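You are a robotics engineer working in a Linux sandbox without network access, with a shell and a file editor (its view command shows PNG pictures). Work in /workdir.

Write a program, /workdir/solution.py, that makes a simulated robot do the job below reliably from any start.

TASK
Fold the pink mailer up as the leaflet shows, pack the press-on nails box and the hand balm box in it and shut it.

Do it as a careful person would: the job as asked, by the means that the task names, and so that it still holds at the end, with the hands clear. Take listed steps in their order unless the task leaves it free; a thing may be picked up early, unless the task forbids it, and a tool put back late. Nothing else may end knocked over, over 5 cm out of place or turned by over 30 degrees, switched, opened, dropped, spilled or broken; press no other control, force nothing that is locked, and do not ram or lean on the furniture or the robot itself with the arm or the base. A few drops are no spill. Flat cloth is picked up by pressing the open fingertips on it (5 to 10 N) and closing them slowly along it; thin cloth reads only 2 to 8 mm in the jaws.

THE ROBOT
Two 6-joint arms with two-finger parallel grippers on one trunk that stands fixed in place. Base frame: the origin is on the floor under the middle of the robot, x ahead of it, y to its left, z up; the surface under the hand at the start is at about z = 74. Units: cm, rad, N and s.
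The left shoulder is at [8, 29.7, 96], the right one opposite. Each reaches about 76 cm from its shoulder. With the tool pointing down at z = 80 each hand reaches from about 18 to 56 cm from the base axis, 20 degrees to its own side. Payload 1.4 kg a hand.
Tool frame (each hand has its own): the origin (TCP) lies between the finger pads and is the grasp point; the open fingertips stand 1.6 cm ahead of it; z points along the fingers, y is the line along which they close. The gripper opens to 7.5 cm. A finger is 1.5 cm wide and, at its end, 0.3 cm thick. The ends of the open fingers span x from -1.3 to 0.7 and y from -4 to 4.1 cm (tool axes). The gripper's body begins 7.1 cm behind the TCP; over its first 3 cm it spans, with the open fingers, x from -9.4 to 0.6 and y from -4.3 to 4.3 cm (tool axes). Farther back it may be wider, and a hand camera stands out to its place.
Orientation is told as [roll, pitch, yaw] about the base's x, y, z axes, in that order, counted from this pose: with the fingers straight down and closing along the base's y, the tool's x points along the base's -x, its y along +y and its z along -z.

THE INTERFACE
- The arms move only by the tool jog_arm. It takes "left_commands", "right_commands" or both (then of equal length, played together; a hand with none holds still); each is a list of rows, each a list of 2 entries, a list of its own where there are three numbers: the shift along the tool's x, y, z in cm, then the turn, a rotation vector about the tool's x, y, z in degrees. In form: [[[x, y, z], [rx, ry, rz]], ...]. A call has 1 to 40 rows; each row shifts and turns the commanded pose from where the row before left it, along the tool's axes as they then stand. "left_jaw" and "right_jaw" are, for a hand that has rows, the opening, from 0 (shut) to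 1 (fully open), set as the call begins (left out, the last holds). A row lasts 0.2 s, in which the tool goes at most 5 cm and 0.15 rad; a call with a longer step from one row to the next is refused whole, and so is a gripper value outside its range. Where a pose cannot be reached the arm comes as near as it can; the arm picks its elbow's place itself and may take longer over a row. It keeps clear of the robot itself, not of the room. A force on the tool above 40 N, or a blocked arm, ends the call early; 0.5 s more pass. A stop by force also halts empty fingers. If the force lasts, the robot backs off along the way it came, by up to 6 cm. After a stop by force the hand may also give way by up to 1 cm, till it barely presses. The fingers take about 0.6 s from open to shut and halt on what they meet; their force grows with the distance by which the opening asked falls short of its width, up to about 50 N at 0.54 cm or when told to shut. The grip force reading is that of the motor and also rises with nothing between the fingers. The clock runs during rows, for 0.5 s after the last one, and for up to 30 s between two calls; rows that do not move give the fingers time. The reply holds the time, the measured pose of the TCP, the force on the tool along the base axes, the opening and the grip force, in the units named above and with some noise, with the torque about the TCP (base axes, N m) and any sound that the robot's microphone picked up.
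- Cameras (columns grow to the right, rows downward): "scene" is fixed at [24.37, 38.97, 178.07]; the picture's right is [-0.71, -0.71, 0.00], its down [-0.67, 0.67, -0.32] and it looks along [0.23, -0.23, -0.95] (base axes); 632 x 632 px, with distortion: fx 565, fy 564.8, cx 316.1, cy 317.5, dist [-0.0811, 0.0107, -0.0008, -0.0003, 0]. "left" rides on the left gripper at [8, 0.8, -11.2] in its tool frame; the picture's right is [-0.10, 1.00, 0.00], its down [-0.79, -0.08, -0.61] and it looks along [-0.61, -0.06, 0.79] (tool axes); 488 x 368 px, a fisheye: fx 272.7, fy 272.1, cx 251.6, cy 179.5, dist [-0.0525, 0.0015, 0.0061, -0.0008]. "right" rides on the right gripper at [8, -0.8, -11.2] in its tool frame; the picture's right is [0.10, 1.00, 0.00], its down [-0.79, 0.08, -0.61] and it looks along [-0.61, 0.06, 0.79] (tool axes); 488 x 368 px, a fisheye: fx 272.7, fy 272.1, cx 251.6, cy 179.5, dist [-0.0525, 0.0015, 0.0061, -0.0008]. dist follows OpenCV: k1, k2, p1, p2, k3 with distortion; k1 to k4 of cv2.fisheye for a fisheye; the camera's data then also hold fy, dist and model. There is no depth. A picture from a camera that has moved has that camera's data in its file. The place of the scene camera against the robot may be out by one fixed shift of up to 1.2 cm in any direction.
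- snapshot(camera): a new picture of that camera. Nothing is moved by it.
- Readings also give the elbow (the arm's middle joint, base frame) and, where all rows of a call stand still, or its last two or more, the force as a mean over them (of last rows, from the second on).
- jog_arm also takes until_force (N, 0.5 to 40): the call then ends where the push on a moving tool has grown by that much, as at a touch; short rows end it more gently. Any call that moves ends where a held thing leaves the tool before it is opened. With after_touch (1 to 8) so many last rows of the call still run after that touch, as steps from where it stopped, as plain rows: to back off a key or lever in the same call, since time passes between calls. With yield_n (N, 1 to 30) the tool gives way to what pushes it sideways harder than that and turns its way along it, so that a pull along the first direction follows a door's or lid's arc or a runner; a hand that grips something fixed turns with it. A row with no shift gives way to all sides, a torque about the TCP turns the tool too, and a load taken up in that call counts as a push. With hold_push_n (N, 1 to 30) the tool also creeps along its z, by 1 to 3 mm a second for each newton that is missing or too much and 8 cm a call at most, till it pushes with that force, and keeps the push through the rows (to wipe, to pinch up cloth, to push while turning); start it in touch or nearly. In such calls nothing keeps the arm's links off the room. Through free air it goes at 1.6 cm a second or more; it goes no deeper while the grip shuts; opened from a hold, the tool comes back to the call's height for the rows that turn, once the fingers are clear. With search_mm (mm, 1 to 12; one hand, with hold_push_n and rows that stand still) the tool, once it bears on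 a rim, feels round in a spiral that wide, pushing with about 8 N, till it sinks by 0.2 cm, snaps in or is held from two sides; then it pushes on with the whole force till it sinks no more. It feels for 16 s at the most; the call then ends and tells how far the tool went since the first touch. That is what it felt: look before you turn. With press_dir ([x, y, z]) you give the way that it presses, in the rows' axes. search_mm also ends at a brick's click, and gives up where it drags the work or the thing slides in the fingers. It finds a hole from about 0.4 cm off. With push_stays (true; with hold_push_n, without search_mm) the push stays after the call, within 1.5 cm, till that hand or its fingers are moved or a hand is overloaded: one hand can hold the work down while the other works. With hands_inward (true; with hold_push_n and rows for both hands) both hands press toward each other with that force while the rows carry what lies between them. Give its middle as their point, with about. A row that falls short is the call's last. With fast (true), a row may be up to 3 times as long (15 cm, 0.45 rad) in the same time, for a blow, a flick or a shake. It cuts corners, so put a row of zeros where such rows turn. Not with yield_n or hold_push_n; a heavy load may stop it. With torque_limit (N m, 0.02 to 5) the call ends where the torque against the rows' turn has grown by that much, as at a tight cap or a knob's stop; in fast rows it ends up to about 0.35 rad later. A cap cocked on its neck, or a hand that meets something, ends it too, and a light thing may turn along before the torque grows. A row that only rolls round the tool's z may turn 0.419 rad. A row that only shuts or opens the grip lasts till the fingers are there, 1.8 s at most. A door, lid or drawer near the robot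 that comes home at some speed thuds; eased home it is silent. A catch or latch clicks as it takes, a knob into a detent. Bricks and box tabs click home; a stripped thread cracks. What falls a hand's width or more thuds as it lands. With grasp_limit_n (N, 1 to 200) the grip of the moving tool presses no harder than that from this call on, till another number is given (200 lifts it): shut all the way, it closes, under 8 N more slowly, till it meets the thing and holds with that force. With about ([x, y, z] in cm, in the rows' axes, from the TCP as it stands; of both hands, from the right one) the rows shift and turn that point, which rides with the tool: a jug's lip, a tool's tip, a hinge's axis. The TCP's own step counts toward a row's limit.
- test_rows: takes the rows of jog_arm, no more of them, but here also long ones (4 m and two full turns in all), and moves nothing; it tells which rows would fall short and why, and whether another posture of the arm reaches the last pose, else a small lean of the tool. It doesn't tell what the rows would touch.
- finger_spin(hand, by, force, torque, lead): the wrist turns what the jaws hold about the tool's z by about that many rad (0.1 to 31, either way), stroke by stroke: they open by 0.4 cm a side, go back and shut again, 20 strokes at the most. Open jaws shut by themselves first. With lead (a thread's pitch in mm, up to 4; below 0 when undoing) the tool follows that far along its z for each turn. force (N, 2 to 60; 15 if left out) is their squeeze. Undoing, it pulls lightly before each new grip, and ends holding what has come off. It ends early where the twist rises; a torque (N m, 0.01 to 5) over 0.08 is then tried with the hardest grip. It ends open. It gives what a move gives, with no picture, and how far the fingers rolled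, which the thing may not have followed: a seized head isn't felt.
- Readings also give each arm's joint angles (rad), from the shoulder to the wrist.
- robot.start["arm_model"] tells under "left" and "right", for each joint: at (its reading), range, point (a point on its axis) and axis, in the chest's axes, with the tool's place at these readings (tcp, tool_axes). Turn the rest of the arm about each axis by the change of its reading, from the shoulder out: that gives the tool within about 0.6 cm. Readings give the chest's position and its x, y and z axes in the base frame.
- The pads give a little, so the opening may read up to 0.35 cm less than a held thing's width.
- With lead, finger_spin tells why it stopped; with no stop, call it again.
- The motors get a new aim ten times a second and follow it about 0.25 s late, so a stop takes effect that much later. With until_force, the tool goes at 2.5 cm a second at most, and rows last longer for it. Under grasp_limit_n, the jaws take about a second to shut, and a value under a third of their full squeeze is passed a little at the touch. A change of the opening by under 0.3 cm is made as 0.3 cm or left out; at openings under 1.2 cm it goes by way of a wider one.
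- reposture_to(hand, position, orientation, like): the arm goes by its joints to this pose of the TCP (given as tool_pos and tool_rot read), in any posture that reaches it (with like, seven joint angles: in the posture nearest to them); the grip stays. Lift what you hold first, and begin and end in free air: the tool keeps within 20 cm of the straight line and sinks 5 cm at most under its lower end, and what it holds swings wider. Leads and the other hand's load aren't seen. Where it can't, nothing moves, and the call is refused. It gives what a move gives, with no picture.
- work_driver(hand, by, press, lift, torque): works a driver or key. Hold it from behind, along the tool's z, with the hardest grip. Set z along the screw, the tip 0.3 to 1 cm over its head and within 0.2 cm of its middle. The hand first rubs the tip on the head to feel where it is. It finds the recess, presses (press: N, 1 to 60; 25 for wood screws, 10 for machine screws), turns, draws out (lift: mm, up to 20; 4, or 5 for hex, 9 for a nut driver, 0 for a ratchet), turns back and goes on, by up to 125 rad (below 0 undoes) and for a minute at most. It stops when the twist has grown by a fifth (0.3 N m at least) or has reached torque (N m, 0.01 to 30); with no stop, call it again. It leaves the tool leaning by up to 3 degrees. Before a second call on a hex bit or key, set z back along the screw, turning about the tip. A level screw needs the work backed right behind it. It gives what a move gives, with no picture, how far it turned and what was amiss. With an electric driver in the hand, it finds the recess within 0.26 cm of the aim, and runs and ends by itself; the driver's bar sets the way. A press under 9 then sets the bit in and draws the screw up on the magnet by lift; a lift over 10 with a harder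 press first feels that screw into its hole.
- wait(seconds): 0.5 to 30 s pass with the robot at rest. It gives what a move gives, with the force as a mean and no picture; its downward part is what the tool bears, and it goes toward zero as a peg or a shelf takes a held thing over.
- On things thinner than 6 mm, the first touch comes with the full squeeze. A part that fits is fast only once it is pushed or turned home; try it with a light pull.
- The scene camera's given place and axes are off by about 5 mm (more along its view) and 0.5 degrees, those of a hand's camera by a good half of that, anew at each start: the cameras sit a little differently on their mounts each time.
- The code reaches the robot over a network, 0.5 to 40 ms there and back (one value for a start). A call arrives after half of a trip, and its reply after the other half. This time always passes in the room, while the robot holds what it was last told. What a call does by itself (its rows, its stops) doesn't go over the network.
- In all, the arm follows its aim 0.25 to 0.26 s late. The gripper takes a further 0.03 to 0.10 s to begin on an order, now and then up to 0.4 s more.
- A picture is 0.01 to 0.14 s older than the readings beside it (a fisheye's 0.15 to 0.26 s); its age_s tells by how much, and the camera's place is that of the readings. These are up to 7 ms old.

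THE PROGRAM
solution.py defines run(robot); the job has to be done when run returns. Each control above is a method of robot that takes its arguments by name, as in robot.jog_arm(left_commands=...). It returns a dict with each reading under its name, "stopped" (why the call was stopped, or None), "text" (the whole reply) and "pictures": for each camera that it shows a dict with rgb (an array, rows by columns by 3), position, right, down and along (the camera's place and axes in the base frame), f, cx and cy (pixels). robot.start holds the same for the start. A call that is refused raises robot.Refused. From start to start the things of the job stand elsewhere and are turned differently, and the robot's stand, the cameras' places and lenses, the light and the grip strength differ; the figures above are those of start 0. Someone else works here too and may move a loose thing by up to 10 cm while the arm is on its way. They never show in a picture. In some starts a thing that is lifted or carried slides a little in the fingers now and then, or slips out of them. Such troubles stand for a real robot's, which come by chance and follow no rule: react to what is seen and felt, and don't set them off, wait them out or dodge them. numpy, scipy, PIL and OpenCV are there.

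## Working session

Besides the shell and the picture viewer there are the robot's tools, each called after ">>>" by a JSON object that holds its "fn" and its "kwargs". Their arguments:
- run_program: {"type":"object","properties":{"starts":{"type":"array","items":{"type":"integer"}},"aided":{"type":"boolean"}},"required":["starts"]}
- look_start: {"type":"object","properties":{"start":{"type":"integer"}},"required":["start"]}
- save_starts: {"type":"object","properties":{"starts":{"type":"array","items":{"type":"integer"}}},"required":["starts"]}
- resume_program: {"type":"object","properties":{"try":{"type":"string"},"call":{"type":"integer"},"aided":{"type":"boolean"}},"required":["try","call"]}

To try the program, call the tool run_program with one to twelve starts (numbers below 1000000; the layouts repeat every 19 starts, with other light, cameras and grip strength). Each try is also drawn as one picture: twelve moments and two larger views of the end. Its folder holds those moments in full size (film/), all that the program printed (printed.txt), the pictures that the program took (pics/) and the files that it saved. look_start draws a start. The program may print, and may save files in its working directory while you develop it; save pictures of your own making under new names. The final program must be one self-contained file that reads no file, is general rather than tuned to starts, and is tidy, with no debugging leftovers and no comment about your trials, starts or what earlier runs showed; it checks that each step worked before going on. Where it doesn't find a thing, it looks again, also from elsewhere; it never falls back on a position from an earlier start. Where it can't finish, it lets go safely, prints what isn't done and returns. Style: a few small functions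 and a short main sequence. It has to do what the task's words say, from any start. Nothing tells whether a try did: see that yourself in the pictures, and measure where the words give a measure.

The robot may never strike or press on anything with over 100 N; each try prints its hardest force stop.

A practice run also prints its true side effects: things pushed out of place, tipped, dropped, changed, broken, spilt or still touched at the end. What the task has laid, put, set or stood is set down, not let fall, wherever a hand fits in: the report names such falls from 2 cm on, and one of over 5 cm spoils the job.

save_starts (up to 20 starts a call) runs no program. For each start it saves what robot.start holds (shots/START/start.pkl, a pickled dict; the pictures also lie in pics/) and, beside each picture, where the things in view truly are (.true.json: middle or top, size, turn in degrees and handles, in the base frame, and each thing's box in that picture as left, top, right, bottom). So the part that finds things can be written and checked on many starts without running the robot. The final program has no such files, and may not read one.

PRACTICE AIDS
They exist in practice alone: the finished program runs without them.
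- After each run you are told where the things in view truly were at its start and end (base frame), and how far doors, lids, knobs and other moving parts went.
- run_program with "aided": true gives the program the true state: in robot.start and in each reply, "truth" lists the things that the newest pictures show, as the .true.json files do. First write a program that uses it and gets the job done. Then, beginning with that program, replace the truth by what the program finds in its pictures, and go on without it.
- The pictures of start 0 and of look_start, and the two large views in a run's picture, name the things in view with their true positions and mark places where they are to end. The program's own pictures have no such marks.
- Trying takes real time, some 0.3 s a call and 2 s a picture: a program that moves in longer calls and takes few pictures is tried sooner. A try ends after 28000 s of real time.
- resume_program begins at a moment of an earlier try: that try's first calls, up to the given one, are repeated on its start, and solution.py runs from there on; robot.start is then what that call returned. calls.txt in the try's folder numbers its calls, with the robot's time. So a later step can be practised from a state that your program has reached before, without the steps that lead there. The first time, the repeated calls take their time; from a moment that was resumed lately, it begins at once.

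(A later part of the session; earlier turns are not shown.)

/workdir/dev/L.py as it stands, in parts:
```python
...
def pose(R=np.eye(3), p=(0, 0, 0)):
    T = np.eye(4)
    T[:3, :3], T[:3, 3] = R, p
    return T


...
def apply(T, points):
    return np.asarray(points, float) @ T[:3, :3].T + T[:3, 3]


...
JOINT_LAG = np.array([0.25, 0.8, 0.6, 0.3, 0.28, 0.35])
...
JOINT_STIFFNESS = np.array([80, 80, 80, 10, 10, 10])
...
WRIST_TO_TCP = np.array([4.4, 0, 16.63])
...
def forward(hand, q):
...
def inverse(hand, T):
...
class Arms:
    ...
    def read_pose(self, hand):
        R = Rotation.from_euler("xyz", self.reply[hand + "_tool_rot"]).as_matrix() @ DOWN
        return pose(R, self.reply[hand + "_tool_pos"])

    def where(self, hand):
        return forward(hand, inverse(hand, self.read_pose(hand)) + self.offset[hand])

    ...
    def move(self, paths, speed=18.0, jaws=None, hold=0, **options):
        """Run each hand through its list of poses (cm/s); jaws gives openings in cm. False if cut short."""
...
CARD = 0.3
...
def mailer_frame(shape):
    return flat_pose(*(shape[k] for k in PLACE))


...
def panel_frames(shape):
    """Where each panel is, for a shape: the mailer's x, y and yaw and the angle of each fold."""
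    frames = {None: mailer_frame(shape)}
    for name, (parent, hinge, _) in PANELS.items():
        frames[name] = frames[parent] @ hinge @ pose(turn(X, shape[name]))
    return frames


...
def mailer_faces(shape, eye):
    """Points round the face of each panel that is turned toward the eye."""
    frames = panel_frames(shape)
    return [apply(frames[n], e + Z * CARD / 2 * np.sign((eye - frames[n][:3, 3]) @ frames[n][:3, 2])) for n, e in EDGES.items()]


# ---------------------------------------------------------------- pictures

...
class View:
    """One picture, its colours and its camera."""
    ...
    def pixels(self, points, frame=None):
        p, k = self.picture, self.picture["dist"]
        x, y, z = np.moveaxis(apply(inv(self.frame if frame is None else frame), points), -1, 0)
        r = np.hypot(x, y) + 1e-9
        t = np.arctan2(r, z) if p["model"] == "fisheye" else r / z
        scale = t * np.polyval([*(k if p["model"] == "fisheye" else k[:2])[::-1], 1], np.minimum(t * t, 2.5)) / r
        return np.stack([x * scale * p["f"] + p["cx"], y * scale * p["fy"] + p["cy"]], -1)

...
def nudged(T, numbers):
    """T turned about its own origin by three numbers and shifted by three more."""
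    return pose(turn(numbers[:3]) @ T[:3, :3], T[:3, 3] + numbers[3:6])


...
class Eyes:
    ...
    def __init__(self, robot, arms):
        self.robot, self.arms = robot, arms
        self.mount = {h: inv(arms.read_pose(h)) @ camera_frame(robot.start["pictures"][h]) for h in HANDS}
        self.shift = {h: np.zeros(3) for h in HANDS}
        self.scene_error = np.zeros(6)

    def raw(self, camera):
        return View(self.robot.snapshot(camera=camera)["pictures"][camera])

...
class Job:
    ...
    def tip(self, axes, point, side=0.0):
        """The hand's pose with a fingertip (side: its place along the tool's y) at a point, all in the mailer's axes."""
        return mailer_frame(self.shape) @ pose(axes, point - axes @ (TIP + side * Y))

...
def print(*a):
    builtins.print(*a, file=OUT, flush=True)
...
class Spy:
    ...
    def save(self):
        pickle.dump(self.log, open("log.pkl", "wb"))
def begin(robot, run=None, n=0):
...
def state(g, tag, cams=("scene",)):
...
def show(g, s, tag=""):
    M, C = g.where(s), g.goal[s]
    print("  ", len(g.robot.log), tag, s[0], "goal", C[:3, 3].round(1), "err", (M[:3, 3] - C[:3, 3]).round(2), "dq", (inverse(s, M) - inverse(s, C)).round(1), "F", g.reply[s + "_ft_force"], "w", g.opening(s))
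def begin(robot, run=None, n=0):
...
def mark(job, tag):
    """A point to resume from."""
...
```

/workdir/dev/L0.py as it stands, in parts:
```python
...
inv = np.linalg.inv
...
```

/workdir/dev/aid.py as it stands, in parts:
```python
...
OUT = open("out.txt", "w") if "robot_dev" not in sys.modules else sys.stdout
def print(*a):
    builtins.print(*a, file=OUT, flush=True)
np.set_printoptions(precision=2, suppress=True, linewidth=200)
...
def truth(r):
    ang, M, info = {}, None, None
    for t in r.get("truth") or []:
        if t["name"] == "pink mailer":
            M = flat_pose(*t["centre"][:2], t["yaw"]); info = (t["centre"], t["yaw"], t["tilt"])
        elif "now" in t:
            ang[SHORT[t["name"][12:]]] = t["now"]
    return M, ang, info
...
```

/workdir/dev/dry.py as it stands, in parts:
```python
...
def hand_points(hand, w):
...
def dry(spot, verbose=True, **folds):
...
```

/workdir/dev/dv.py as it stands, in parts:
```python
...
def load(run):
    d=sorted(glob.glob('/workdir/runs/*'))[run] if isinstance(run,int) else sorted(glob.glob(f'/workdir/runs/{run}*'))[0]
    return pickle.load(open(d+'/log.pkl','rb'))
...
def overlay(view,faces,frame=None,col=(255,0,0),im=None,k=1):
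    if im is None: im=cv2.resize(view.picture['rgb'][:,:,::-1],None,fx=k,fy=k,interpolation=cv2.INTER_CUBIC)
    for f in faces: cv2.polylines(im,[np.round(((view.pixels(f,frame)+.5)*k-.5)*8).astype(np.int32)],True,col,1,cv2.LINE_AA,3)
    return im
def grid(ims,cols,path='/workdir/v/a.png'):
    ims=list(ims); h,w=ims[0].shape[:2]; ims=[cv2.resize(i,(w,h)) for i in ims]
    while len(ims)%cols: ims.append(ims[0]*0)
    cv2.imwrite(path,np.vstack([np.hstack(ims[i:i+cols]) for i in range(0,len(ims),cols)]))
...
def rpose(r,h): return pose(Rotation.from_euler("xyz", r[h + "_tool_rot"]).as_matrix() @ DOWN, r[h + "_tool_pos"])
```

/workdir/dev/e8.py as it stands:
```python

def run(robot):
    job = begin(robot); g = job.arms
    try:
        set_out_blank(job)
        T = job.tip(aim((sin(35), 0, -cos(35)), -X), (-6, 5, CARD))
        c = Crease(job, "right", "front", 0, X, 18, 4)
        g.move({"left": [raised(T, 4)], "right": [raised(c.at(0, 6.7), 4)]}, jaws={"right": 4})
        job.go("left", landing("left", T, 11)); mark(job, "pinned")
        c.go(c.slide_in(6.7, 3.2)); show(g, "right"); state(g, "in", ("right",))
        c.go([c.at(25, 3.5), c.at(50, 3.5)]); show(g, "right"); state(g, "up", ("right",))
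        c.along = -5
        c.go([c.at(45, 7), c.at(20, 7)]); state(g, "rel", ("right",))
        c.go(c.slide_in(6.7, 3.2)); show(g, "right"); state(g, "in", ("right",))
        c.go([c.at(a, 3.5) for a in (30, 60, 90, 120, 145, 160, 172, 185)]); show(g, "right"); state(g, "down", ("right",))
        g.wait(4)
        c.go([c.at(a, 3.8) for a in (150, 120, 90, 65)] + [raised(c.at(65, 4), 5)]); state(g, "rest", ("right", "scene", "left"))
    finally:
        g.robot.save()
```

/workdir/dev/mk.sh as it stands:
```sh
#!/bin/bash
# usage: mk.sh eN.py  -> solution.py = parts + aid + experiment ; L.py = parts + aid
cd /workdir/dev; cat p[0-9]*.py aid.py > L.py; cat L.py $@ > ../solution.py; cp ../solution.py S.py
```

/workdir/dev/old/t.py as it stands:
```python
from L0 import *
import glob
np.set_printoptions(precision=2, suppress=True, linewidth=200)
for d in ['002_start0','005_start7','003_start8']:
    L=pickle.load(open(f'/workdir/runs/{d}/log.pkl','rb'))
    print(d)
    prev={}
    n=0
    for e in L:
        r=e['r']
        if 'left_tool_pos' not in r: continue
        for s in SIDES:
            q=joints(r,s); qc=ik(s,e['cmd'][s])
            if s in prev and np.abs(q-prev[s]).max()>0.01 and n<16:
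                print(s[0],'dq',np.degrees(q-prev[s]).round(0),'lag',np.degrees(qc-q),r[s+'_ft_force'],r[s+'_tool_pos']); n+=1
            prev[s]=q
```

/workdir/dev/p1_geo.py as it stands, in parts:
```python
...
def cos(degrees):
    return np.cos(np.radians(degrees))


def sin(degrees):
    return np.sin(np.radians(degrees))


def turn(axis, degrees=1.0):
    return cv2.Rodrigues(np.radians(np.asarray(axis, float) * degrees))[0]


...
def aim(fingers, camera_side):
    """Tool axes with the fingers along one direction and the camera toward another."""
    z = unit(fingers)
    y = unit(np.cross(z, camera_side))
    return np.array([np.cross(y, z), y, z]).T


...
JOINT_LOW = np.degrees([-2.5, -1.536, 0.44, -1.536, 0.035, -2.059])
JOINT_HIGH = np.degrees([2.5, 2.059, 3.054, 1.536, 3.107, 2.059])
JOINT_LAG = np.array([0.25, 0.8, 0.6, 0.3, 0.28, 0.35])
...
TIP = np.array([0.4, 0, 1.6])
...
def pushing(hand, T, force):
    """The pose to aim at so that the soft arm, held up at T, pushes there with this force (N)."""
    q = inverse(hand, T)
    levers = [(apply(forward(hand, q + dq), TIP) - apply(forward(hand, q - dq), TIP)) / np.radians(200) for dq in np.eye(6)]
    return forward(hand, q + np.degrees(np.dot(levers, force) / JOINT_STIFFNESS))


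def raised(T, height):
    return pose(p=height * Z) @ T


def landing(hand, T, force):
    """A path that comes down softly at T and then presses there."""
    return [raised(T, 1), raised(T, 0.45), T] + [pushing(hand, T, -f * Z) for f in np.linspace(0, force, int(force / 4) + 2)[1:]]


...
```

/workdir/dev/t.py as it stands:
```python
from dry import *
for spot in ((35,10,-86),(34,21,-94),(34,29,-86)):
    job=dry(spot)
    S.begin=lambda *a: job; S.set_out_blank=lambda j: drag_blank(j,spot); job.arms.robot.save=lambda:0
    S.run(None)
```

```bash
cd /workdir && cat runs/021*/out.txt | cut -c1-160
```

```text
(34, 21, -94) True
@@ 6 t=11.9 drag | est x=31.9 y=20.9 yaw=-85.9 | true ([32.8, 21.2, 74.2], -86.0, 0) 
(34, 21, -94) True
@@ 9 t=18.1 drag | est x=33.4 y=20.9 yaw=-91.1 | true ([34.3, 21.2, 74.2], -91.0, 0) 
True
@@ 19 t=25.5 cal | est x=34.5 y=21.2 yaw=-91.1 | true ([34.3, 21.2, 74.2], -91.0, 0) 
!! call 20 None [('right hand out of reach, approached as far as the arm can', "row 13 (row 13: the arm would meet the robot's body; short by 1.0 cm and 0.105 r
@@ 21 t=30.9 pinned | est x=34.5 y=21.2 yaw=-91.1 | true ([34.3, 21.2, 74.2], -91.0, 0) 
!! call 22 None [('right hand out of reach, approached as far as the arm can', "row 1 (row 1: the arm would meet the robot's body; short by 0.7 cm and 0.017 rad
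   22  r goal [23.5 21.3 77.6] err [0. 0. 0.] dq [0. 0. 0. 0. 0. 0.] F [1.4, 5.2, 1.2] w 3.99
## 23 t=31.7 in ([34.3, 21.2, 74.1], -91.0, 0)  | - Rt,Ri,Rw,T
   24  r goal [28.1 21.2 78.9] err [-0.5  -0.21 -1.33] dq [ 0.3  0.9  1.1 -1.1 -0.6 -0.3] F [-2.9, -8.8, -0.4] w 3.99
## 25 t=32.8 up ([34.3, 21.2, 74.1], -91.0, 0)  | - Ri,RB,Rw,T
## 27 t=33.9 rel ([34.3, 21.2, 74.1], -91.0, 0)  | - Ri,RB,Rw,T
!! call 28 None [('right hand out of reach, approached as far as the arm can', "row 1 (row 1: the arm would meet the robot's body; short by 1.4 cm and 0.0 rad)"
   28  r goal [23.3 16.2 77.6] err [0. 0. 0.] dq [0. 0. 0. 0. 0. 0.] F [-0.3, -1.3, 1.3] w 3.99
## 29 t=34.7 in ([34.3, 21.2, 74.1], -91.0, 0)  | - Ri,RB,Rw,T
   30  r goal [33.7 16.1 76. ] err [-0.39 -0.5   0.69] dq [ 0.3 -1.5  1.   1.2  0.5  0.6] F [-0.7, 3.6, 5.9] w 3.99
## 31 t=37.0 down ([34.3, 21.2, 74.1], -91.0, 0)  | - LF,lid,Rw,T
## 36 t=43.2 rest ([34.3, 21.2, 74.1], -91.0, 0)  | - Ri,RB,Rw,T
(35, 10, -86) True
@@ 6 t=11.5 drag | est x=34.2 y=9.9 yaw=-89.1 | true ([35.0, 10.3, 74.2], -89.0, 0) 
(35, 10, -86) True
@@ 9 t=17.8 drag | est x=35.2 y=10.1 yaw=-86.3 | true ([36.0, 10.5, 74.2], -86.0, 0) 
True
@@ 19 t=24.9 cal | est x=34.9 y=10.8 yaw=-86.1 | true ([36.0, 10.5, 74.2], -86.0, 0) 
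@@ 21 t=30.5 pinned | est x=34.9 y=10.8 yaw=-86.1 | true ([36.0, 10.5, 74.2], -86.0, 0) 
   22  r goal [27.3  9.7 75.7] err [-2.6   0.26  0.49] dq [ 1.6 -1.1 -0.5  3.8 -4.1  1.5] F [-8.2, -6.1, 8.4] w 4.05
## 23 t=32.8 in ([36.0, 10.5, 74.1], -86.0, 0)  | - Ri,RB,Rw,T
   24  r goal [28.5 10.3 78.9] err [-0.34  0.22 -0.23] dq [ 0.1  0.4 -0.4  0.2 -1.2  0.1] F [-1.5, 0.0, -2.5] w 4.0
## 25 t=33.7 up ([36.0, 10.5, 74.1], -86.0, 0)  | - Ri,RB,Rw,T
## 27 t=34.8 rel ([36.0, 10.5, 74.1], -86.0, 0)  | - Ri,RB,Rw,T
   28  r goal [27.6  4.8 75.8] err [-2.63  0.11  0.35] dq [ 1.6 -1.2 -0.4  4.4 -4.   1.8] F [-8.6, -3.8, 8.6] w 4.05
## 29 t=37.2 in ([36.0, 10.5, 74.1], -86.0, 0)  | - Ri,RB,Rw,T
   30  r goal [34.6  5.7 76. ] err [-0.08  0.13  0.61] dq [ 0.2 -0.7 -0.4  1.1 -0.  -0. ] F [-3.0, -1.0, 4.7] w 4.0
## 31 t=39.3 down ([36.4, 10.5, 74.1], -84.0, 0)  | - LF,lid,Rw,T
## 36 t=45.5 rest ([36.4, 10.5, 74.1], -84.0, 0)  | - Ri,RB,Rw,T
```

```bash
cd /workdir/dev && cat > ov.py <<'E'
"""ov.py RUN cols scale idx... : logged pictures with the estimated model (blue) and hand tips (green)"""
from dv import *
L=load(sys.argv[1]); cols=int(sys.argv[2]); k=float(sys.argv[3]); ims=[]
def logged_view(e):
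    c=list(e['r']['pictures'])[0]; v=View(e['r']['pictures'][c]); J,E=e['extra']
    if c=='scene': v.frame=nudged(v.frame,E['scene_error'])
    else: v.frame=forward(c,inverse(c,v.frame@inv(E['mount'][c]))+e['arms']['offset'][c])@pose(p=E['shift'][c])@E['mount'][c]
    return c,v
for a in sys.argv[4:]:
    i=int(a.rstrip('n'))-1; e=L[i]; c,v=logged_view(e)
    nxt=[x for x in L[i:] if x['name']!='snapshot']
    sh=(nxt[0] if nxt else e)['extra'][0]['shape']
    im=overlay(v,[] if a.endswith('n') else mailer_faces(sh,v.frame[:3,3]),k=2 if c=='scene' else 1)
    if c=='scene':
        x,y=(v.pixels(apply(mailer_frame(sh),(0,4,2)))*2).astype(int); x=np.clip(x,244,im.shape[1]-244); y=np.clip(y,184,im.shape[0]-184); im=im[y-184:y+184,x-244:x+244].copy()
    cv2.putText(im,f"{i+1} {c}",(5,18),0,.6,(0,255,255),2); ims.append(cv2.resize(im,(int(488*k),int(368*k)),interpolation=cv2.INTER_AREA))
grid(ims,cols)
E
python3 ov.py 021_start8 2 1.2 23 29
```

```text
(no output)
```

View /workdir/v/a.png

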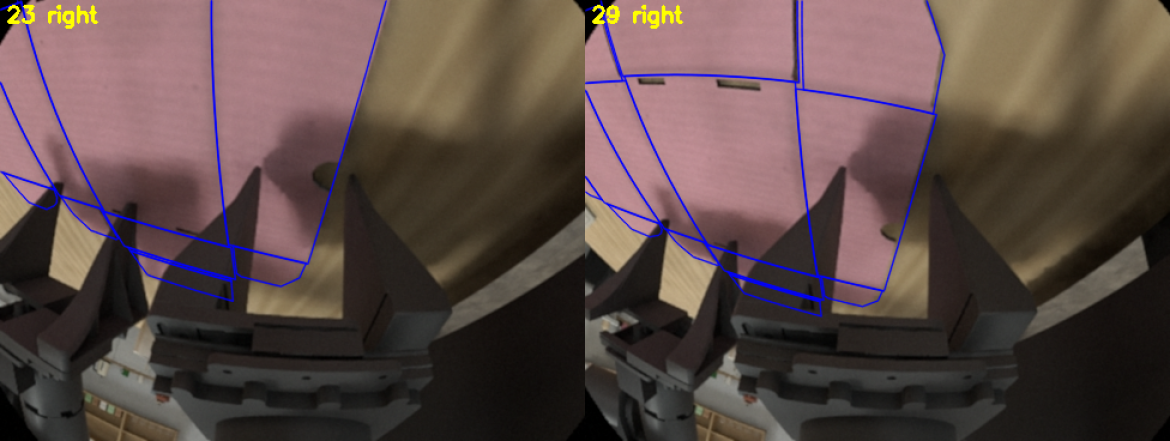

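```bash
cd /workdir/dev
cat > t2.py <<'E'
from dry import *
from dv import load, rpose
for run,idx in (('021_start10',(20,22,28)),('021_start8',(20,26))):
    L=load(run)
    for i in idx:
        r=L[i-1]['r']; T=rpose(r,'right'); P,tag=hand_points('right',4); P=apply(T,P)
        print([r[k] for k in r if 'reach' in k], T[:3,3], L[i-1]['arms']['sent']['right'][:3,3], L[i-1]['arms']['offset']['right'], r['right_elbow'], apply(T,-WRIST_TO_TCP))
        for t in set(tag): Q=P[tag==t]; print('   ',t,Q[Q[:,0].argmin()],end='')
        print()
E
python3 t2.py
```

```text
["row 13 (row 13: the arm would meet the robot's body; short by 1.0 cm and 0.105 rad)"] [24.37 20.54 80.8 ] [23.32 21.29 80.03] [-0.04  0.2  -0.06 -0.48 -0.14  0.09] [12.71, -6.41, 109.81] [20.07 19.89 97.44]Traceback (most recent call last):
  File "/workdir/dev/t2.py", line 8, in <module>
    for t in set(tag): Q=P[tag==t]; print('   ',t,Q[Q[:,0].argmin()],end='')
                                    ~~~~~^^^^^^^^^^^^^^^^^^^^^^^^^^^^^^^^^^^
TypeError: print() got an unexpected keyword argument 'end'
```

```bash
cd /workdir/dev && sed -i 's/^def print(\*a):/def print(*a, **k):/; s/builtins.print(\*a, file=OUT, flush=True)/builtins.print(*a, file=OUT, flush=True, **k)/' aid.py && ./mk.sh e8.py && python3 t2.py
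```

```text
["row 13 (row 13: the arm would meet the robot's body; short by 1.0 cm and 0.105 rad)"] [24.37 20.54 80.8 ] [23.32 21.29 80.03] [-0.04  0.2  -0.06 -0.48 -0.14  0.09] [12.71, -6.41, 109.81] [20.07 19.89 97.44]
    cam [19.89  9.16 89.39]    tip [21.96 20.45 79.42]    motor [16.21 18.75 99.62]    body [17.5  17.53 88.84]    fing [17.83 18.52 85.77]
["row 1 (row 1: the arm would meet the robot's body; short by 0.7 cm and 0.017 rad)"] [23.47 21.15 77.76] [26.98 20.56 75.26] [-0.04  0.2  -0.06 -0.48 -0.14  0.09] [12.41, -5.49, 108.39] [19.12 20.46 94.39]
    cam [20.   10.16 86.76]    tip [20.97 22.81 76.97]    motor [15.3  20.04 96.88]    body [16.27 27.23 88.72]    fing [16.53 28.19 85.62]
["row 1 (row 1: the arm would meet the robot's body; short by 1.4 cm and 0.0 rad)"] [23.28 16.   77.7 ] [26.88 15.63 75.39] [-0.04  0.2  -0.06 -0.48 -0.14  0.09] [12.1, -8.61, 112.9] [18.93 15.41 94.33]
    cam [20.04 13.68 90.16]    tip [20.74 17.58 76.89]    motor [15.12 14.92 96.83]    body [15.93 22.04 88.58]    fing [16.16 22.96 85.47]
[] [24.66 10.52 80.47] [24.57 10.83 80.39] [ 1.15  0.71 -0.67  2.    1.52 -0.7 ] [11.99, -14.02, 117.69] [20.48  8.64 97.05]
    cam [21.63  7.24 92.77]    tip [22.04 12.04 79.78]    motor [16.72  7.82 99.53]    body [17.13 15.49 91.76]    fing [17.3  16.62 88.72]
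[] [25.02  5.48 78.92] [24.77  5.   78.29] [ 1.15  0.71 -0.67  2.    1.52 -0.7 ] [12.0, -16.39, 119.11] [20.85  3.51 95.49]
    cam [22.    2.13 91.2 ]    tip [22.4   7.   78.24]    motor [17.09  2.68 97.97]    body [17.51 10.4  90.25]    fing [17.68 11.55 87.21]
```

```bash
cd /workdir/dev && python3 - <<'E'
from dv import *
ims=[]
for run in ('021_start10','021_start8'):
    L=load(run); e=[e for e in L if 'scene' in e['r'].get('pictures',{})][-1]
    ims.append(e['r']['pictures']['scene']['rgb'][:,:,::-1])
grid(ims,2)
E
```

```text
(no output)
```

View /workdir/v/a.png

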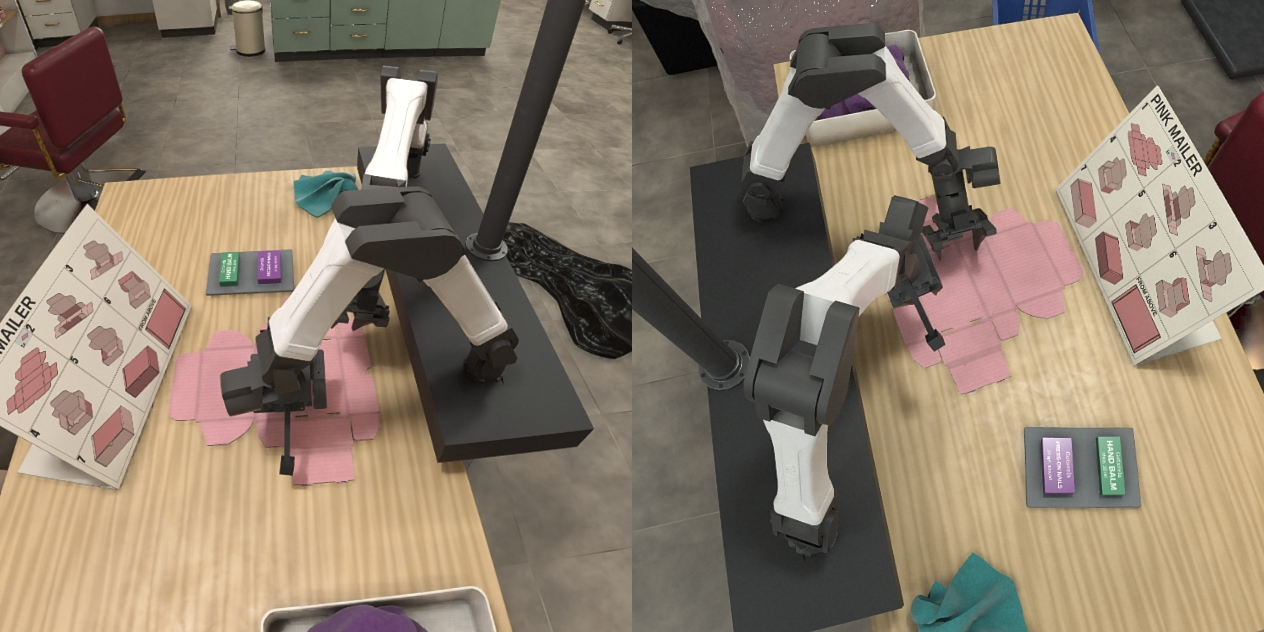

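```bash
cd /workdir/dev
sed -i 's/JOINT_HIGH = np.degrees(\[2.5,/JOINT_HIGH = np.degrees([1.28,/' p1_geo.py
cat > p7_fold.py <<'E'


# ---------------------------------------------------------------- folding

class Crease:
    """Poses of an open hand whose outer finger works round one crease."""

    def __init__(self, job, hand, panel, along, camera, lean, back, opening):
        self.job, self.hand, self.panel, self.along, self.opening = job, hand, panel, along, opening
        self.frame = panel_frames({**job.shape, panel: 0})[panel]
        camera = X * np.sign((inv(mailer_frame(job.shape)) @ self.frame)[:3, 0] @ camera)
        self.axes = turn(X, -back) @ aim(-Z * cos(lean) - camera * sin(lean), camera)
        self.finger = TIP + np.sign(self.axes[1, 1]) * opening / 2 * Y

    def at(self, angle, radius, inward=0.0, upward=0.0):
        spoke = turn(X, angle)
        T = self.frame @ pose(self.axes, spoke @ [self.along, radius, -CARD / 2] - self.axes @ self.finger)
        return pushing(self.hand, T, self.frame[:3, :3] @ spoke @ [0, -inward, upward])

    def go(self, path, **options):
        return self.job.go(self.hand, path, self.opening, **options)

    def meet_edge(self, length, force=6):
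        return landing(self.hand, self.at(0, length + 0.9), 1) + [self.at(0, length + gap, f, -1) for gap, f in ((0.5, 1.5), (0.1, 3), (0, force), (0, force))]
E
cat > e8.py <<'E'

def run(robot):
    job = begin(robot, "021_start8", 19); g = job.arms
    try:
        T = job.tip(aim((sin(35), 0, -cos(35)), -X), (-6, 5, CARD))
        c = Crease(job, "right", "front", -2.5, X, 28, 8, 4)
        g.move({"left": [raised(T, 4)], "right": [raised(c.at(0, 6.7), 4)]}, jaws={"right": 4})
        job.go("left", landing("left", T, 11)); mark(job, "pinned")
        for c, L in ((c, 5.75), (Crease(job, "right", "right back ear", -2.3, -Y, 15, 20, 4), 5.17), (Crease(job, "right", "right outer", 0, -Y, 15, 20, 4), 12.05)):
            c.go([raised(c.at(0, L + 1), 8), raised(c.at(0, L + 1), 2)])
            for k in range(2):
                c.go(c.meet_edge(L)); show(g, "right"); state(g, "in", ("right",))
                c.go([c.at(a * 5.5 / L, L, 6) for a in (10, 25, 40)]); show(g, "right"); state(g, "up", ("right",))
                c.go([c.at(40 * 5.5 / L, L + 1.2), c.at(20 * 5.5 / L, L + 1.2)]); state(g, "rel", ("right",))
            c.go([raised(c.at(0, L + 1), 8)])
    finally:
        g.robot.save()
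E
./mk.sh e8.py; python3 t.py
```

```text
spot (35, 10, -86)
spot (34, 21, -94)
  t=5 #7 run:5 n=7 rJ1=1.3 
  t=8 #17 run:8 n=4 plate=1.9 rJ1=1.3 
  t=10 #25 run:10 n=8 plate=1.9 hands=1.4 rJ1=1.4 
  t=11 #28 run:11 n=3 rJ1=4.6 
  t=12 #31 run:12 n=3 rJ1=1.4 
  t=14 #39 run:10 n=8 plate=1.9 hands=1.4 rJ1=1.4 
  t=15 #42 run:11 n=3 rJ1=4.6 
  t=16 #45 run:12 n=3 rJ1=1.4 
  t=17 #47 run:13 n=2 rJ1=1.3 
  t=21 #62 run:8 n=15 rJ1=3.5 
spot (34, 29, -86)
  t=5 #7 run:5 n=7 rJ1=0.2 
  t=8 #17 run:8 n=4 plate=1.7 rJ1=0.2 
  t=10 #25 run:10 n=8 plate=1.6 hands=1.7 rJ1=0.3 
  t=11 #28 run:11 n=3 rJ1=3.5 
  t=12 #31 run:12 n=3 rJ1=0.3 
  t=14 #39 run:10 n=8 plate=1.7 hands=1.7 rJ1=0.3 
  t=15 #42 run:11 n=3 rJ1=3.5 
  t=16 #45 run:12 n=3 rJ1=0.3 
  t=17 #47 run:13 n=2 rJ1=0.2 
  t=21 #62 run:8 n=15 rJ1=2.2 
  t=24 #73 run:11 n=3 rJ3=-2.0 
  t=28 #86 run:11 n=3 rJ3=-2.0 
```

>>> {"fn": "resume_program", "kwargs": {"try": "021_start8", "call": 19, "aided": true}}

```text
start 8: the program ran to its end; ended at 65 s after 44 calls; force stops 0; side effects: order box is still touched; order box back is still touched; picture: runs/022_start8/film.png
truly, at the start (base frame, cm): pink mailer middle [26.1, 8.5, 74.1], turned -93.0 degrees; press-on nails box middle [46.8, -28.3, 75.6], turned -105.0 degrees; pink mailer inside top [26.5, 8.5, 74.3], turned -93.0 degrees; hand balm box middle [55.8, -30.7, 75.6], turned -105.0 degrees; guest towel middle [23.6, -49.0, 76.1], its own corners [[19.2, -44.2, 74.3], [25.2, -50.5, 74.6], [31.5, -59.0, 74.6], [28.8, -38.4, 74.5]], 35% lying open; pink mailer back wall middle [34.7, 8.0, 74.1], turned to -0.0 degrees (shut 90.0, open 0.0); pink mailer front wall middle [17.6, 8.9, 74.1], turned to 0.0 degrees (shut 90.0, open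 0.0); pink mailer left outer wall middle [26.8, 20.7, 74.1], turned to -0.0 degrees (shut 90.0, open 0.0); pink mailer right outer wall middle [25.5, -3.7, 74.1], turned to -0.0 degrees (shut 90.0, open 0.0); pink mailer left back ear middle [35.1, 19.5, 74.1], turned to 0.0 degrees (shut 90.0, open 0.0); pink mailer left front ear middle [18.3, 20.4, 74.1], turned to -0.0 degrees (shut 90.0, open 0.0); pink mailer right back ear middle [33.9, -3.4, 74.1], turned to 0.0 degrees (shut 90.0, open 0.0); pink mailer right front ear middle [17.1, -2.5, 74.1], turned to -0.0 degrees (shut 90.0, open 0.0); pink mailer left wall top middle [26.9, 24.0, 74.1], turned to 0.0 degrees (shut 90.0, open 0.0); pink mailer right wall top middle [25.3, -7.0, 74.1], turned to 0.0 degrees (shut 90.0, open 0.0); pink mailer lid middle [43.1, 7.6, 74.1], turned to -0.0 degrees (shut 90.0, open 0.0)
truly, at the end (base frame, cm): pink mailer middle [36.8, 10.6, 74.1], turned -82.0 degrees; press-on nails box middle [46.8, -28.3, 75.6], turned -105.0 degrees; pink mailer inside top [37.2, 10.6, 74.3], turned -82.0 degrees; hand balm box middle [55.8, -30.7, 75.6], turned -105.0 degrees; pink mailer left back ear middle [43.4, 23.2, 74.2], turned to 0.1 degrees (shut 90.0, open 0.0); pink mailer left outer wall middle [35.0, 22.7, 74.2], turned to 0.0 degrees (shut 90.0, open 0.0); pink mailer back wall middle [45.3, 11.8, 74.1], turned to -0.0 degrees (shut 90.0, open 0.0); pink mailer left wall top middle [34.5, 25.9, 74.2], turned to 0.0 degrees (shut 90.0, open 0.0); pink mailer right inner wall middle [39.5, -7.9, 74.2], turned to -0.1 degrees (shut 90.0, open 0.0); pink mailer right wall top middle [39.0, -4.7, 74.2], turned to -0.3 degrees (shut 90.0, open 0.0); pink mailer left lid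 wing middle [52.1, 23.3, 74.2], turned to 0.1 degrees (shut 90.0, open 0.0); pink mailer left inner wall middle [34.1, 29.0, 74.2], turned to 0.0 degrees (shut 90.0, open 0.0); pink mailer right outer wall middle [38.6, -1.5, 74.2], turned to 0.4 degrees (shut 90.0, open 0.0); pink mailer lid middle [53.6, 13.0, 74.1], turned to 0.0 degrees (shut 90.0, open 0.0); pink mailer left front ear middle [26.8, 20.7, 74.2], turned to 0.0 degrees (shut 90.0, open 0.0); pink mailer right front ear middle [30.1, -2.0, 74.2], turned to 0.0 degrees (shut 90.0, open 0.0)
truly, parts that move: pink mailer back wall turns from 90 (shut) to 0 (open) degrees: -0 at the start, -0 to -0 on the way, -0 at the end; pink mailer front wall turns from 90 (shut) to 0 (open) degrees: 0 at the start, 0 to 0 on the way, 0 at the end; pink mailer left outer wall turns from 90 (shut) to 0 (open) degrees: -0 at the start, -0 to -0 on the way, 0 at the end; pink mailer right outer wall turns from 90 (shut) to 0 (open) degrees: -0 at the start, -0 to 5.6 on the way, 0.4 at the end; pink mailer left back ear turns from 90 (shut) to 0 (open) degrees: 0 at the start, 0 to 0.1 on the way, 0.1 at the end; pink mailer left front ear turns from 90 (shut) to 0 (open) degrees: -0 at the start, -0 to -0 on the way, 0 at the end; pink mailer right back ear turns from 90 (shut) to 0 (open) degrees: 0 at the start, 0 to 0 on the way, 0 at the end; pink mailer right front ear turns from 90 (shut) to 0 (open) degrees: -0 at the start, -0 to -0 on the way, 0 at the end
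```

```bash
cd /workdir && cat runs/022*/out.txt | cut -c1-140
```

```text
@@ 21 t=30.4 pinned | est x=34.9 y=10.8 yaw=-86.1 | true ([36.0, 10.5, 74.2], -86.0, 0) 
   23  r goal [29.   7.9 77.1] err [-0.34 -0.08  0.18] dq [ 0.  -0.5 -0.   1.1 -0.7  0.4] F [-3.1, -3.1, 0.9] w 4.0
## 24 t=33.9 in ([36.8, 10.5, 74.1], -82.0, 0)  | - Ri,RB,Rw,T
   25  r goal [28.8  6.7 79.2] err [0.06 0.19 0.16] dq [ 0.2 -0.2  0.1 -0.6  0.4  0.2] F [-0.2, 0.3, -2.4] w 4.0
## 26 t=35.0 up ([36.8, 10.5, 74.1], -82.0, 0)  | - Ri,RB,Rw,T
## 28 t=35.9 rel ([36.8, 10.5, 74.1], -82.0, 0)  | - Ri,RB,Rw,T
   29  r goal [29.   7.9 77.1] err [0.01 0.43 0.47] dq [ 0.2 -0.3 -0.9  0.9 -0.   0.3] F [0.6, 0.9, -0.6] w 4.0
## 30 t=38.0 in ([36.8, 10.5, 74.1], -82.0, 0)  | - Ri,RB,Rw,T
   31  r goal [28.8  6.7 79.2] err [-0.02  0.24  0.22] dq [ 0.2 -0.3  0.2 -0.7  0.2  0.3] F [-0.5, 0.5, -2.2] w 4.0
## 32 t=39.1 up ([36.8, 10.5, 74.1], -82.0, 0)  | - Ri,RB,Rw,T
## 34 t=40.1 rel ([36.8, 10.5, 74.1], -82.0, 0)  | - Ri,RB,Rw,T
   37  r goal [43.4  1.7 77.4] err [-0.09  0.23  0.44] dq [ 0.4 -0.8  0.2  0.1  0.6  0.5] F [-4.0, -2.9, 1.9] w 4.0
## 38 t=46.6 in ([36.8, 10.6, 74.1], -82.0, 0)  | - F,RF,LF,T
   39  r goal [42.6  1.3 79.2] err [0.01 0.18 0.06] dq [ 0.2 -0.1  0.1 -0.4  0.   0.3] F [-4.1, -3.0, -1.5] w 4.0
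## 40 t=47.8 up ([36.8, 10.6, 74.1], -82.0, 0)  | - F,RF,LF,T
## 42 t=48.7 rel ([36.8, 10.6, 74.1], -82.0, 0)  | - F,RF,LF,T
   43  r goal [43.4  1.7 77.4] err [-0.13  0.08  0.28] dq [ 0.3 -0.5 -0.1  0.6  0.5 -0. ] F [-3.2, -2.1, 1.7] w 4.0
## 44 t=50.8 in ([36.8, 10.6, 74.1], -82.0, 0)  | - F,RF,LF,T
   45  r goal [42.6  1.3 79.2] err [0.08 0.15 0.13] dq [ 0.1 -0.1 -0.1 -0.2  0.   0.3] F [3.7, 2.7, -3.0] w 4.0
## 46 t=52.0 up ([36.8, 10.6, 74.1], -82.0, 0)  | - F,RF,LF,T
## 48 t=53.0 rel ([36.8, 10.6, 74.1], -82.0, 0)  | - F,RF,LF,T
   51  r goal [36.3 -6.6 77.3] err [-0.28 -0.1   0.01] dq [ 0.4 -0.5  0.6  0.2  0.9  0.3] F [-3.8, -1.8, 1.4] w 4.0
## 52 t=57.5 in ([36.8, 10.6, 74.1], -82.0, 0)  | - F,LF,Rw,T
   53  r goal [36.  -6.3 80.8] err [0.06 0.13 0.19] dq [ 0.1 -0.2 -0.1  0.  -0.1  0. ] F [0.0, -1.4, -1.8] w 4.0
## 54 t=58.6 up ([36.8, 10.6, 74.1], -82.0, 0)  | - F,LF,Rw,T
## 56 t=59.6 rel ([36.8, 10.6, 74.1], -82.0, 0)  | - F,RB,Rw,T
   57  r goal [36.3 -6.6 77.3] err [-0.3  -2.7  -0.99] dq [-1.6 -0.1  0.6  3.5  4.2 -1.6] F [-3.5, -10.2, 3.2] w 4.05
## 58 t=61.7 in ([36.8, 10.6, 74.1], -82.0, 0)  | - F,RB,Rw,T
   59  r goal [36.  -6.3 80.8] err [-0.11 -2.23 -0.84] dq [-0.9 -0.2  0.6  2.7  4.5 -1.4] F [1.4, -6.0, -1.9] w 4.05
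## 60 t=62.8 up ([36.8, 10.6, 74.1], -82.0, 0) Ro=6 Rt=11 Ri=11 | - F,RB,Rw,T
## 62 t=63.8 rel ([36.8, 10.6, 74.1], -82.0, 0)  | - F,RB,Rw,T
```

```bash
cd /workdir/dev && python3 - <<'E'
s=open('p7_fold.py').read()
s=s[:s.index("    def meet_edge")]+'''    def meet_edge(self, length, force=5):
        steps = (0.6, 2, 4), (0.3, force, 6), (0, force, 5), (0, force, 3), (0, force, 1)
        return landing(self.hand, self.at(0, length + 0.7), 2) + [self.at(0, length + gap, f, -down) for gap, f, down in steps]
'''
open('p7_fold.py','w').write(s)
s=open('e8.py').read()
s=s.replace('T, 11)','T, 18)').replace("[c.at(a * 5.5 / L, L, 6) for a in (10, 25, 40)]","[c.at(a * 5.5 / L, L, 5, 1) for a in (0, 4, 10, 20, 30, 40)]")
open('e8.py','w').write(s)
E
./mk.sh e8.py; python3 t.py | head -3
```

```text
spot (35, 10, -86)
spot (34, 21, -94)
  t=5 #7 run:5 n=7 rJ1=1.3 Traceback (most recent call last):
  File "/workdir/dev/t.py", line 5, in <module>
    S.run(None)
    ~~~~~^^^^^^
  File "/workdir/dev/S.py", line 709, in run
    c.go([raised(c.at(0, L + 1), 8), raised(c.at(0, L + 1), 2)])
    ~~~~^^^^^^^^^^^^^^^^^^^^^^^^^^^^^^^^^^^^^^^^^^^^^^^^^^^^^^^^
  File "/workdir/dev/S.py", line 611, in go
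    return self.job.go(self.hand, path, self.opening, **options)
           ~~~~~~~~~~~^^^^^^^^^^^^^^^^^^^^^^^^^^^^^^^^^^^^^^^^^^
  File "/workdir/dev/S.py", line 510, in go
    return self.arms.move({hand: path}, jaws={} if jaw is None else {hand: jaw}, **options)
           ~~~~~~~~~~~~~~^^^^^^^^^^^^^^^^^^^^^^^^^^^^^^^^^^^^^^^^^^^^^^^^^^^^^^^^^^^^^^^^^^
  File "/workdir/dev/S.py", line 206, in move
    self.take(self.robot.jog_arm(**rows, **options))
              ~~~~~~~~~~~~~~~~~~^^^^^^^^^^^^^^^^^^^
  File "/workdir/dev/dry.py", line 75, in jog_arm
    if bad.strip(): print(f"  t={self.t:.0f} #{len(self.trace)}", ">".join(names[::-1][-2:]), f"n={n}", bad)
                    ~~~~~^^^^^^^^^^^^^^^^^^^^^^^^^^^^^^^^^^^^^^^^^^^^^^^^^^^^^^^^^^^^^^^^^^^^^^^^^^^^^^^^^^^
  File "/workdir/dev/S.py", line 620, in print
    builtins.print(*a, file=OUT, flush=True, **k)
    ~~~~~~~~~~~~~~^^^^^^^^^^^^^^^^^^^^^^^^^^^^^^^
BrokenPipeError: [Errno 32] Broken pipe
Exception ignored on flushing sys.stdout:
BrokenPipeError: [Errno 32] Broken pipe
```

>>> {"fn": "resume_program", "kwargs": {"try": "021_start8", "call": 19, "aided": true}}

```text
start 8: the program ran to its end; ended at 70 s after 44 calls; force stops 0; side effects: order box is still touched; order box back is still touched; picture: runs/023_start8/film.png
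truly, at the start (base frame, cm): pink mailer middle [26.1, 8.5, 74.1], turned -93.0 degrees; press-on nails box middle [46.8, -28.3, 75.6], turned -105.0 degrees; pink mailer inside top [26.5, 8.5, 74.3], turned -93.0 degrees; hand balm box middle [55.8, -30.7, 75.6], turned -105.0 degrees; guest towel middle [23.6, -49.0, 76.1], its own corners [[19.2, -44.2, 74.3], [25.2, -50.5, 74.6], [31.5, -59.0, 74.6], [28.8, -38.4, 74.5]], 35% lying open; pink mailer back wall middle [34.7, 8.0, 74.1], turned to -0.0 degrees (shut 90.0, open 0.0); pink mailer front wall middle [17.6, 8.9, 74.1], turned to 0.0 degrees (shut 90.0, open 0.0); pink mailer left outer wall middle [26.8, 20.7, 74.1], turned to -0.0 degrees (shut 90.0, open 0.0); pink mailer right outer wall middle [25.5, -3.7, 74.1], turned to -0.0 degrees (shut 90.0, open 0.0); pink mailer left back ear middle [35.1, 19.5, 74.1], turned to 0.0 degrees (shut 90.0, open 0.0); pink mailer left front ear middle [18.3, 20.4, 74.1], turned to -0.0 degrees (shut 90.0, open 0.0); pink mailer right back ear middle [33.9, -3.4, 74.1], turned to 0.0 degrees (shut 90.0, open 0.0); pink mailer right front ear middle [17.1, -2.5, 74.1], turned to -0.0 degrees (shut 90.0, open 0.0); pink mailer left wall top middle [26.9, 24.0, 74.1], turned to 0.0 degrees (shut 90.0, open 0.0); pink mailer right wall top middle [25.3, -7.0, 74.1], turned to 0.0 degrees (shut 90.0, open 0.0); pink mailer lid middle [43.1, 7.6, 74.1], turned to -0.0 degrees (shut 90.0, open 0.0)
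truly, at the end (base frame, cm): pink mailer middle [36.1, 10.5, 74.1], turned -85.0 degrees; press-on nails box middle [46.8, -28.3, 75.6], turned -105.0 degrees; pink mailer inside top [36.5, 10.5, 74.3], turned -85.0 degrees; hand balm box middle [55.8, -30.7, 75.6], turned -105.0 degrees; pink mailer left back ear middle [43.6, 22.6, 74.2], turned to 0.1 degrees (shut 90.0, open 0.0); pink mailer left outer wall middle [35.1, 22.7, 74.2], turned to 0.0 degrees (shut 90.0, open 0.0); pink mailer back wall middle [44.7, 11.2, 74.1], turned to -0.0 degrees (shut 90.0, open 0.0); pink mailer left wall top middle [34.9, 25.9, 74.2], turned to 0.0 degrees (shut 90.0, open 0.0); pink mailer right inner wall middle [37.7, -8.1, 74.2], turned to -0.2 degrees (shut 90.0, open 0.0); pink mailer right wall top middle [37.4, -4.9, 74.2], turned to -0.3 degrees (shut 90.0, open 0.0); pink mailer left lid wing middle [52.3, 22.2, 74.2], turned to 0.1 degrees (shut 90.0, open 0.0); pink mailer left inner wall middle [34.6, 29.1, 74.2], turned to 0.0 degrees (shut 90.0, open 0.0); pink mailer right outer wall middle [37.2, -1.7, 74.2], turned to 0.3 degrees (shut 90.0, open 0.0); pink mailer lid middle [53.0, 11.9, 74.1], turned to 0.0 degrees (shut 90.0, open 0.0); pink mailer left front ear middle [26.8, 21.3, 74.2], turned to 0.0 degrees (shut 90.0, open 0.0); pink mailer front wall middle [27.7, 9.8, 74.2], turned to 0.0 degrees (shut 90.0, open 0.0)
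truly, parts that move: pink mailer back wall turns from 90 (shut) to 0 (open) degrees: -0 at the start, -0 to -0 on the way, -0 at the end; pink mailer front wall turns from 90 (shut) to 0 (open) degrees: 0 at the start, 0 to 0.7 on the way, 0 at the end; pink mailer left outer wall turns from 90 (shut) to 0 (open) degrees: -0 at the start, -0 to -0 on the way, 0 at the end; pink mailer right outer wall turns from 90 (shut) to 0 (open) degrees: -0 at the start, -0 to 8.4 on the way, 0.3 at the end; pink mailer left back ear turns from 90 (shut) to 0 (open) degrees: 0 at the start, 0 to 0.1 on the way, 0.1 at the end; pink mailer left front ear turns from 90 (shut) to 0 (open) degrees: -0 at the start, -0 to -0 on the way, 0 at the end; pink mailer right back ear turns from 90 (shut) to 0 (open) degrees: 0 at the start, 0 to 33.7 on the way, 11 at the end; pink mailer right front ear turns from 90 (shut) to 0 (open) degrees: -0 at the start, -0 to -0 on the way, 0 at the end
```

```bash
cd /workdir && cat runs/023*/out.txt | cut -d'|' -f1 | cut -c1-140
```

```text
@@ 21 t=30.7 pinned 
   23  r goal [28.4  7.7 76.8] err [-2.65 -0.68 -0.59] dq [ 1.  -0.6  0.8  3.8 -4.1  1.1] F [-6.2, -5.1, -0.7] w 4.05
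## 24 t=34.5 in ([36.1, 10.5, 74.1], -86.0, 0)  
   25  r goal [29.   7.2 79.7] err [-0.23  0.37  0.15] dq [ 0.2 -0.1 -0.2 -0.2 -0.8 -0. ] F [-1.4, -0.5, -2.3] w 4.0
## 26 t=36.2 up ([36.1, 10.5, 74.1], -86.0, 0)  
## 28 t=37.1 rel ([36.1, 10.5, 74.1], -86.0, 0)  
   29  r goal [28.4  7.7 76.8] err [-2.63 -0.71 -0.55] dq [ 1.2 -0.6  0.8  3.7 -3.3  1.4] F [-6.2, -3.1, -0.5] w 4.05
## 30 t=39.5 in ([36.1, 10.5, 74.1], -86.0, 0) F=1 
   31  r goal [29.   7.2 79.7] err [-0.08  0.53  0.45] dq [-0.1 -0.3 -0.6  0.2 -1.3  0. ] F [-0.4, -0.4, -1.5] w 4.0
## 32 t=41.2 up ([36.2, 10.5, 74.1], -85.0, 0)  
## 34 t=42.1 rel ([36.2, 10.5, 74.1], -85.0, 0)  
   37  r goal [43.5  1.1 77.2] err [-0.11 -1.99 -0.56] dq [-0.9 -0.2  0.2  3.3  3.1 -0.9] F [-3.5, -7.3, -0.3] w 4.03
## 38 t=49.0 in ([36.2, 10.5, 74.1], -85.0, 0) RB=2 
   39  r goal [42.9  1.6 79.8] err [ 0.2   0.06 -0.08] dq [ 0.1  0.2 -0.2 -0.3  0.7  0.2] F [-1.6, -2.2, -1.4] w 4.0
## 40 t=50.7 up ([36.2, 10.5, 74.2], -85.0, 0)  
## 42 t=51.6 rel ([36.2, 10.5, 74.2], -85.0, 0)  
   43  r goal [43.5  1.1 77.2] err [-0.13 -2.01 -0.42] dq [-0.9 -0.3 -0.1  3.9  3.1 -0.7] F [0.4, -4.7, 0.1] w 4.03
## 44 t=54.1 in ([36.2, 10.5, 74.1], -85.0, 0) RB=3 
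   45  r goal [42.9  1.6 79.8] err [ 0.25 -1.64 -0.48] dq [-0.8  0.1 -0.2  2.4  3.  -0.8] F [-4.4, -6.4, 0.1] w 4.03
## 46 t=56.0 up ([36.2, 10.5, 74.1], -85.0, 0) RB=34 
## 48 t=56.9 rel ([36.2, 10.5, 74.1], -85.0, 0) RB=11 
   51  r goal [36.3 -7.  77.1] err [-0.3  -1.87 -0.65] dq [-0.8 -0.2  0.4  2.9  3.5 -0.9] F [0.2, -5.5, 0.8] w 4.05
## 52 t=61.7 in ([36.2, 10.5, 74.2], -85.0, 0) RB=11 
   53  r goal [36.3 -6.4 81. ] err [-0.33 -1.88 -0.89] dq [-0.7 -0.   0.7  2.3  3.5 -1. ] F [-0.3, -4.0, -2.5] w 4.03
## 54 t=63.4 up ([36.2, 10.5, 74.1], -85.0, 0) Ro=8 Rt=10 Ri=9 RB=11 
## 56 t=64.3 rel ([36.2, 10.5, 74.1], -85.0, 0) RB=11 
   57  r goal [36.3 -7.  77.1] err [-0.32 -1.87 -0.61] dq [-0.8 -0.3  0.4  3.   3.6 -0.9] F [1.4, -5.8, -1.9] w 4.05
## 58 t=66.7 in ([36.2, 10.5, 74.1], -85.0, 0) Ro=1 RB=11 
   59  r goal [36.3 -6.4 81. ] err [-0.36 -1.79 -0.83] dq [-0.5  0.1  0.3  2.9  3.8 -0.7] F [-3.9, -6.6, -1.1] w 4.03
## 60 t=68.6 up ([36.2, 10.5, 74.1], -85.0, 0) Ro=8 Rt=11 Ri=10 RB=11 
## 62 t=69.5 rel ([36.1, 10.5, 74.1], -85.0, 0) RB=11 
```

```bash
cd /workdir/dev && cat >> aid.py <<'E'
def probe(c, key, tag=""):
    g = c.job.arms; h = c.hand; W = g.where(h); q = inverse(h, W)
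    tau = np.radians(inverse(h, g.sent[h]) - inverse(h, g.read_pose(h))) * JOINT_STIFFNESS
    J = np.array([(apply(forward(h, q + dq), c.finger) - apply(forward(h, q - dq), c.finger)) / np.radians(200) for dq in np.eye(6)])
    wgt = 1 / (JOINT_LAG * JOINT_STIFFNESS); F = np.linalg.lstsq(J * wgt[:, None], tau * wgt, rcond=None)[0]
    A = truth(g.robot.snapshot(camera=h))[1]
    print("  ", len(g.robot.log), tag, "tip", apply(inv(c.frame) @ W, c.finger) + Z * CARD / 2, "F", (c.frame[:3, :3].T @ F).round(1), [A.get(k) for k in key.split()])
    return A.get(key.split()[0], 0)
E
cat > e8.py <<'E'

def run(robot):
    job = begin(robot, "023_start8", 21); g = job.arms
    try:
        L = 5.75
        for lean, back, f in ((28, 8, 5), (5, 0, 5), (28, 20, 5), (28, -10, 5), (28, 8, 9), (28, 8, 2.5)):
            print(lean, back, f)
            c = Crease(job, "right", "front", -2.5, X, lean, back, 2)
            c.go([raised(c.at(0, L + 1), 2)])
            c.go(c.meet_edge(L, f)[:4]); probe(c, "F", "land")
            c.go(c.meet_edge(L, f)[4:-1]); probe(c, "F", "in")
            for a, up in ((0, -1), (0, 1), (3, 1), (6, 1), (12, 1), (20, 1)):
                c.go([c.at(a, L, f, up)]); A = probe(c, "F", f"{a} {up}")
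                if apply(inv(c.frame) @ g.where("right"), c.finger)[1] < 4.6: break
            c.go([c.at(15, L + 1.2)])
    finally:
        g.robot.save()
E
./mk.sh e8.py
```

```text
(no output)
```

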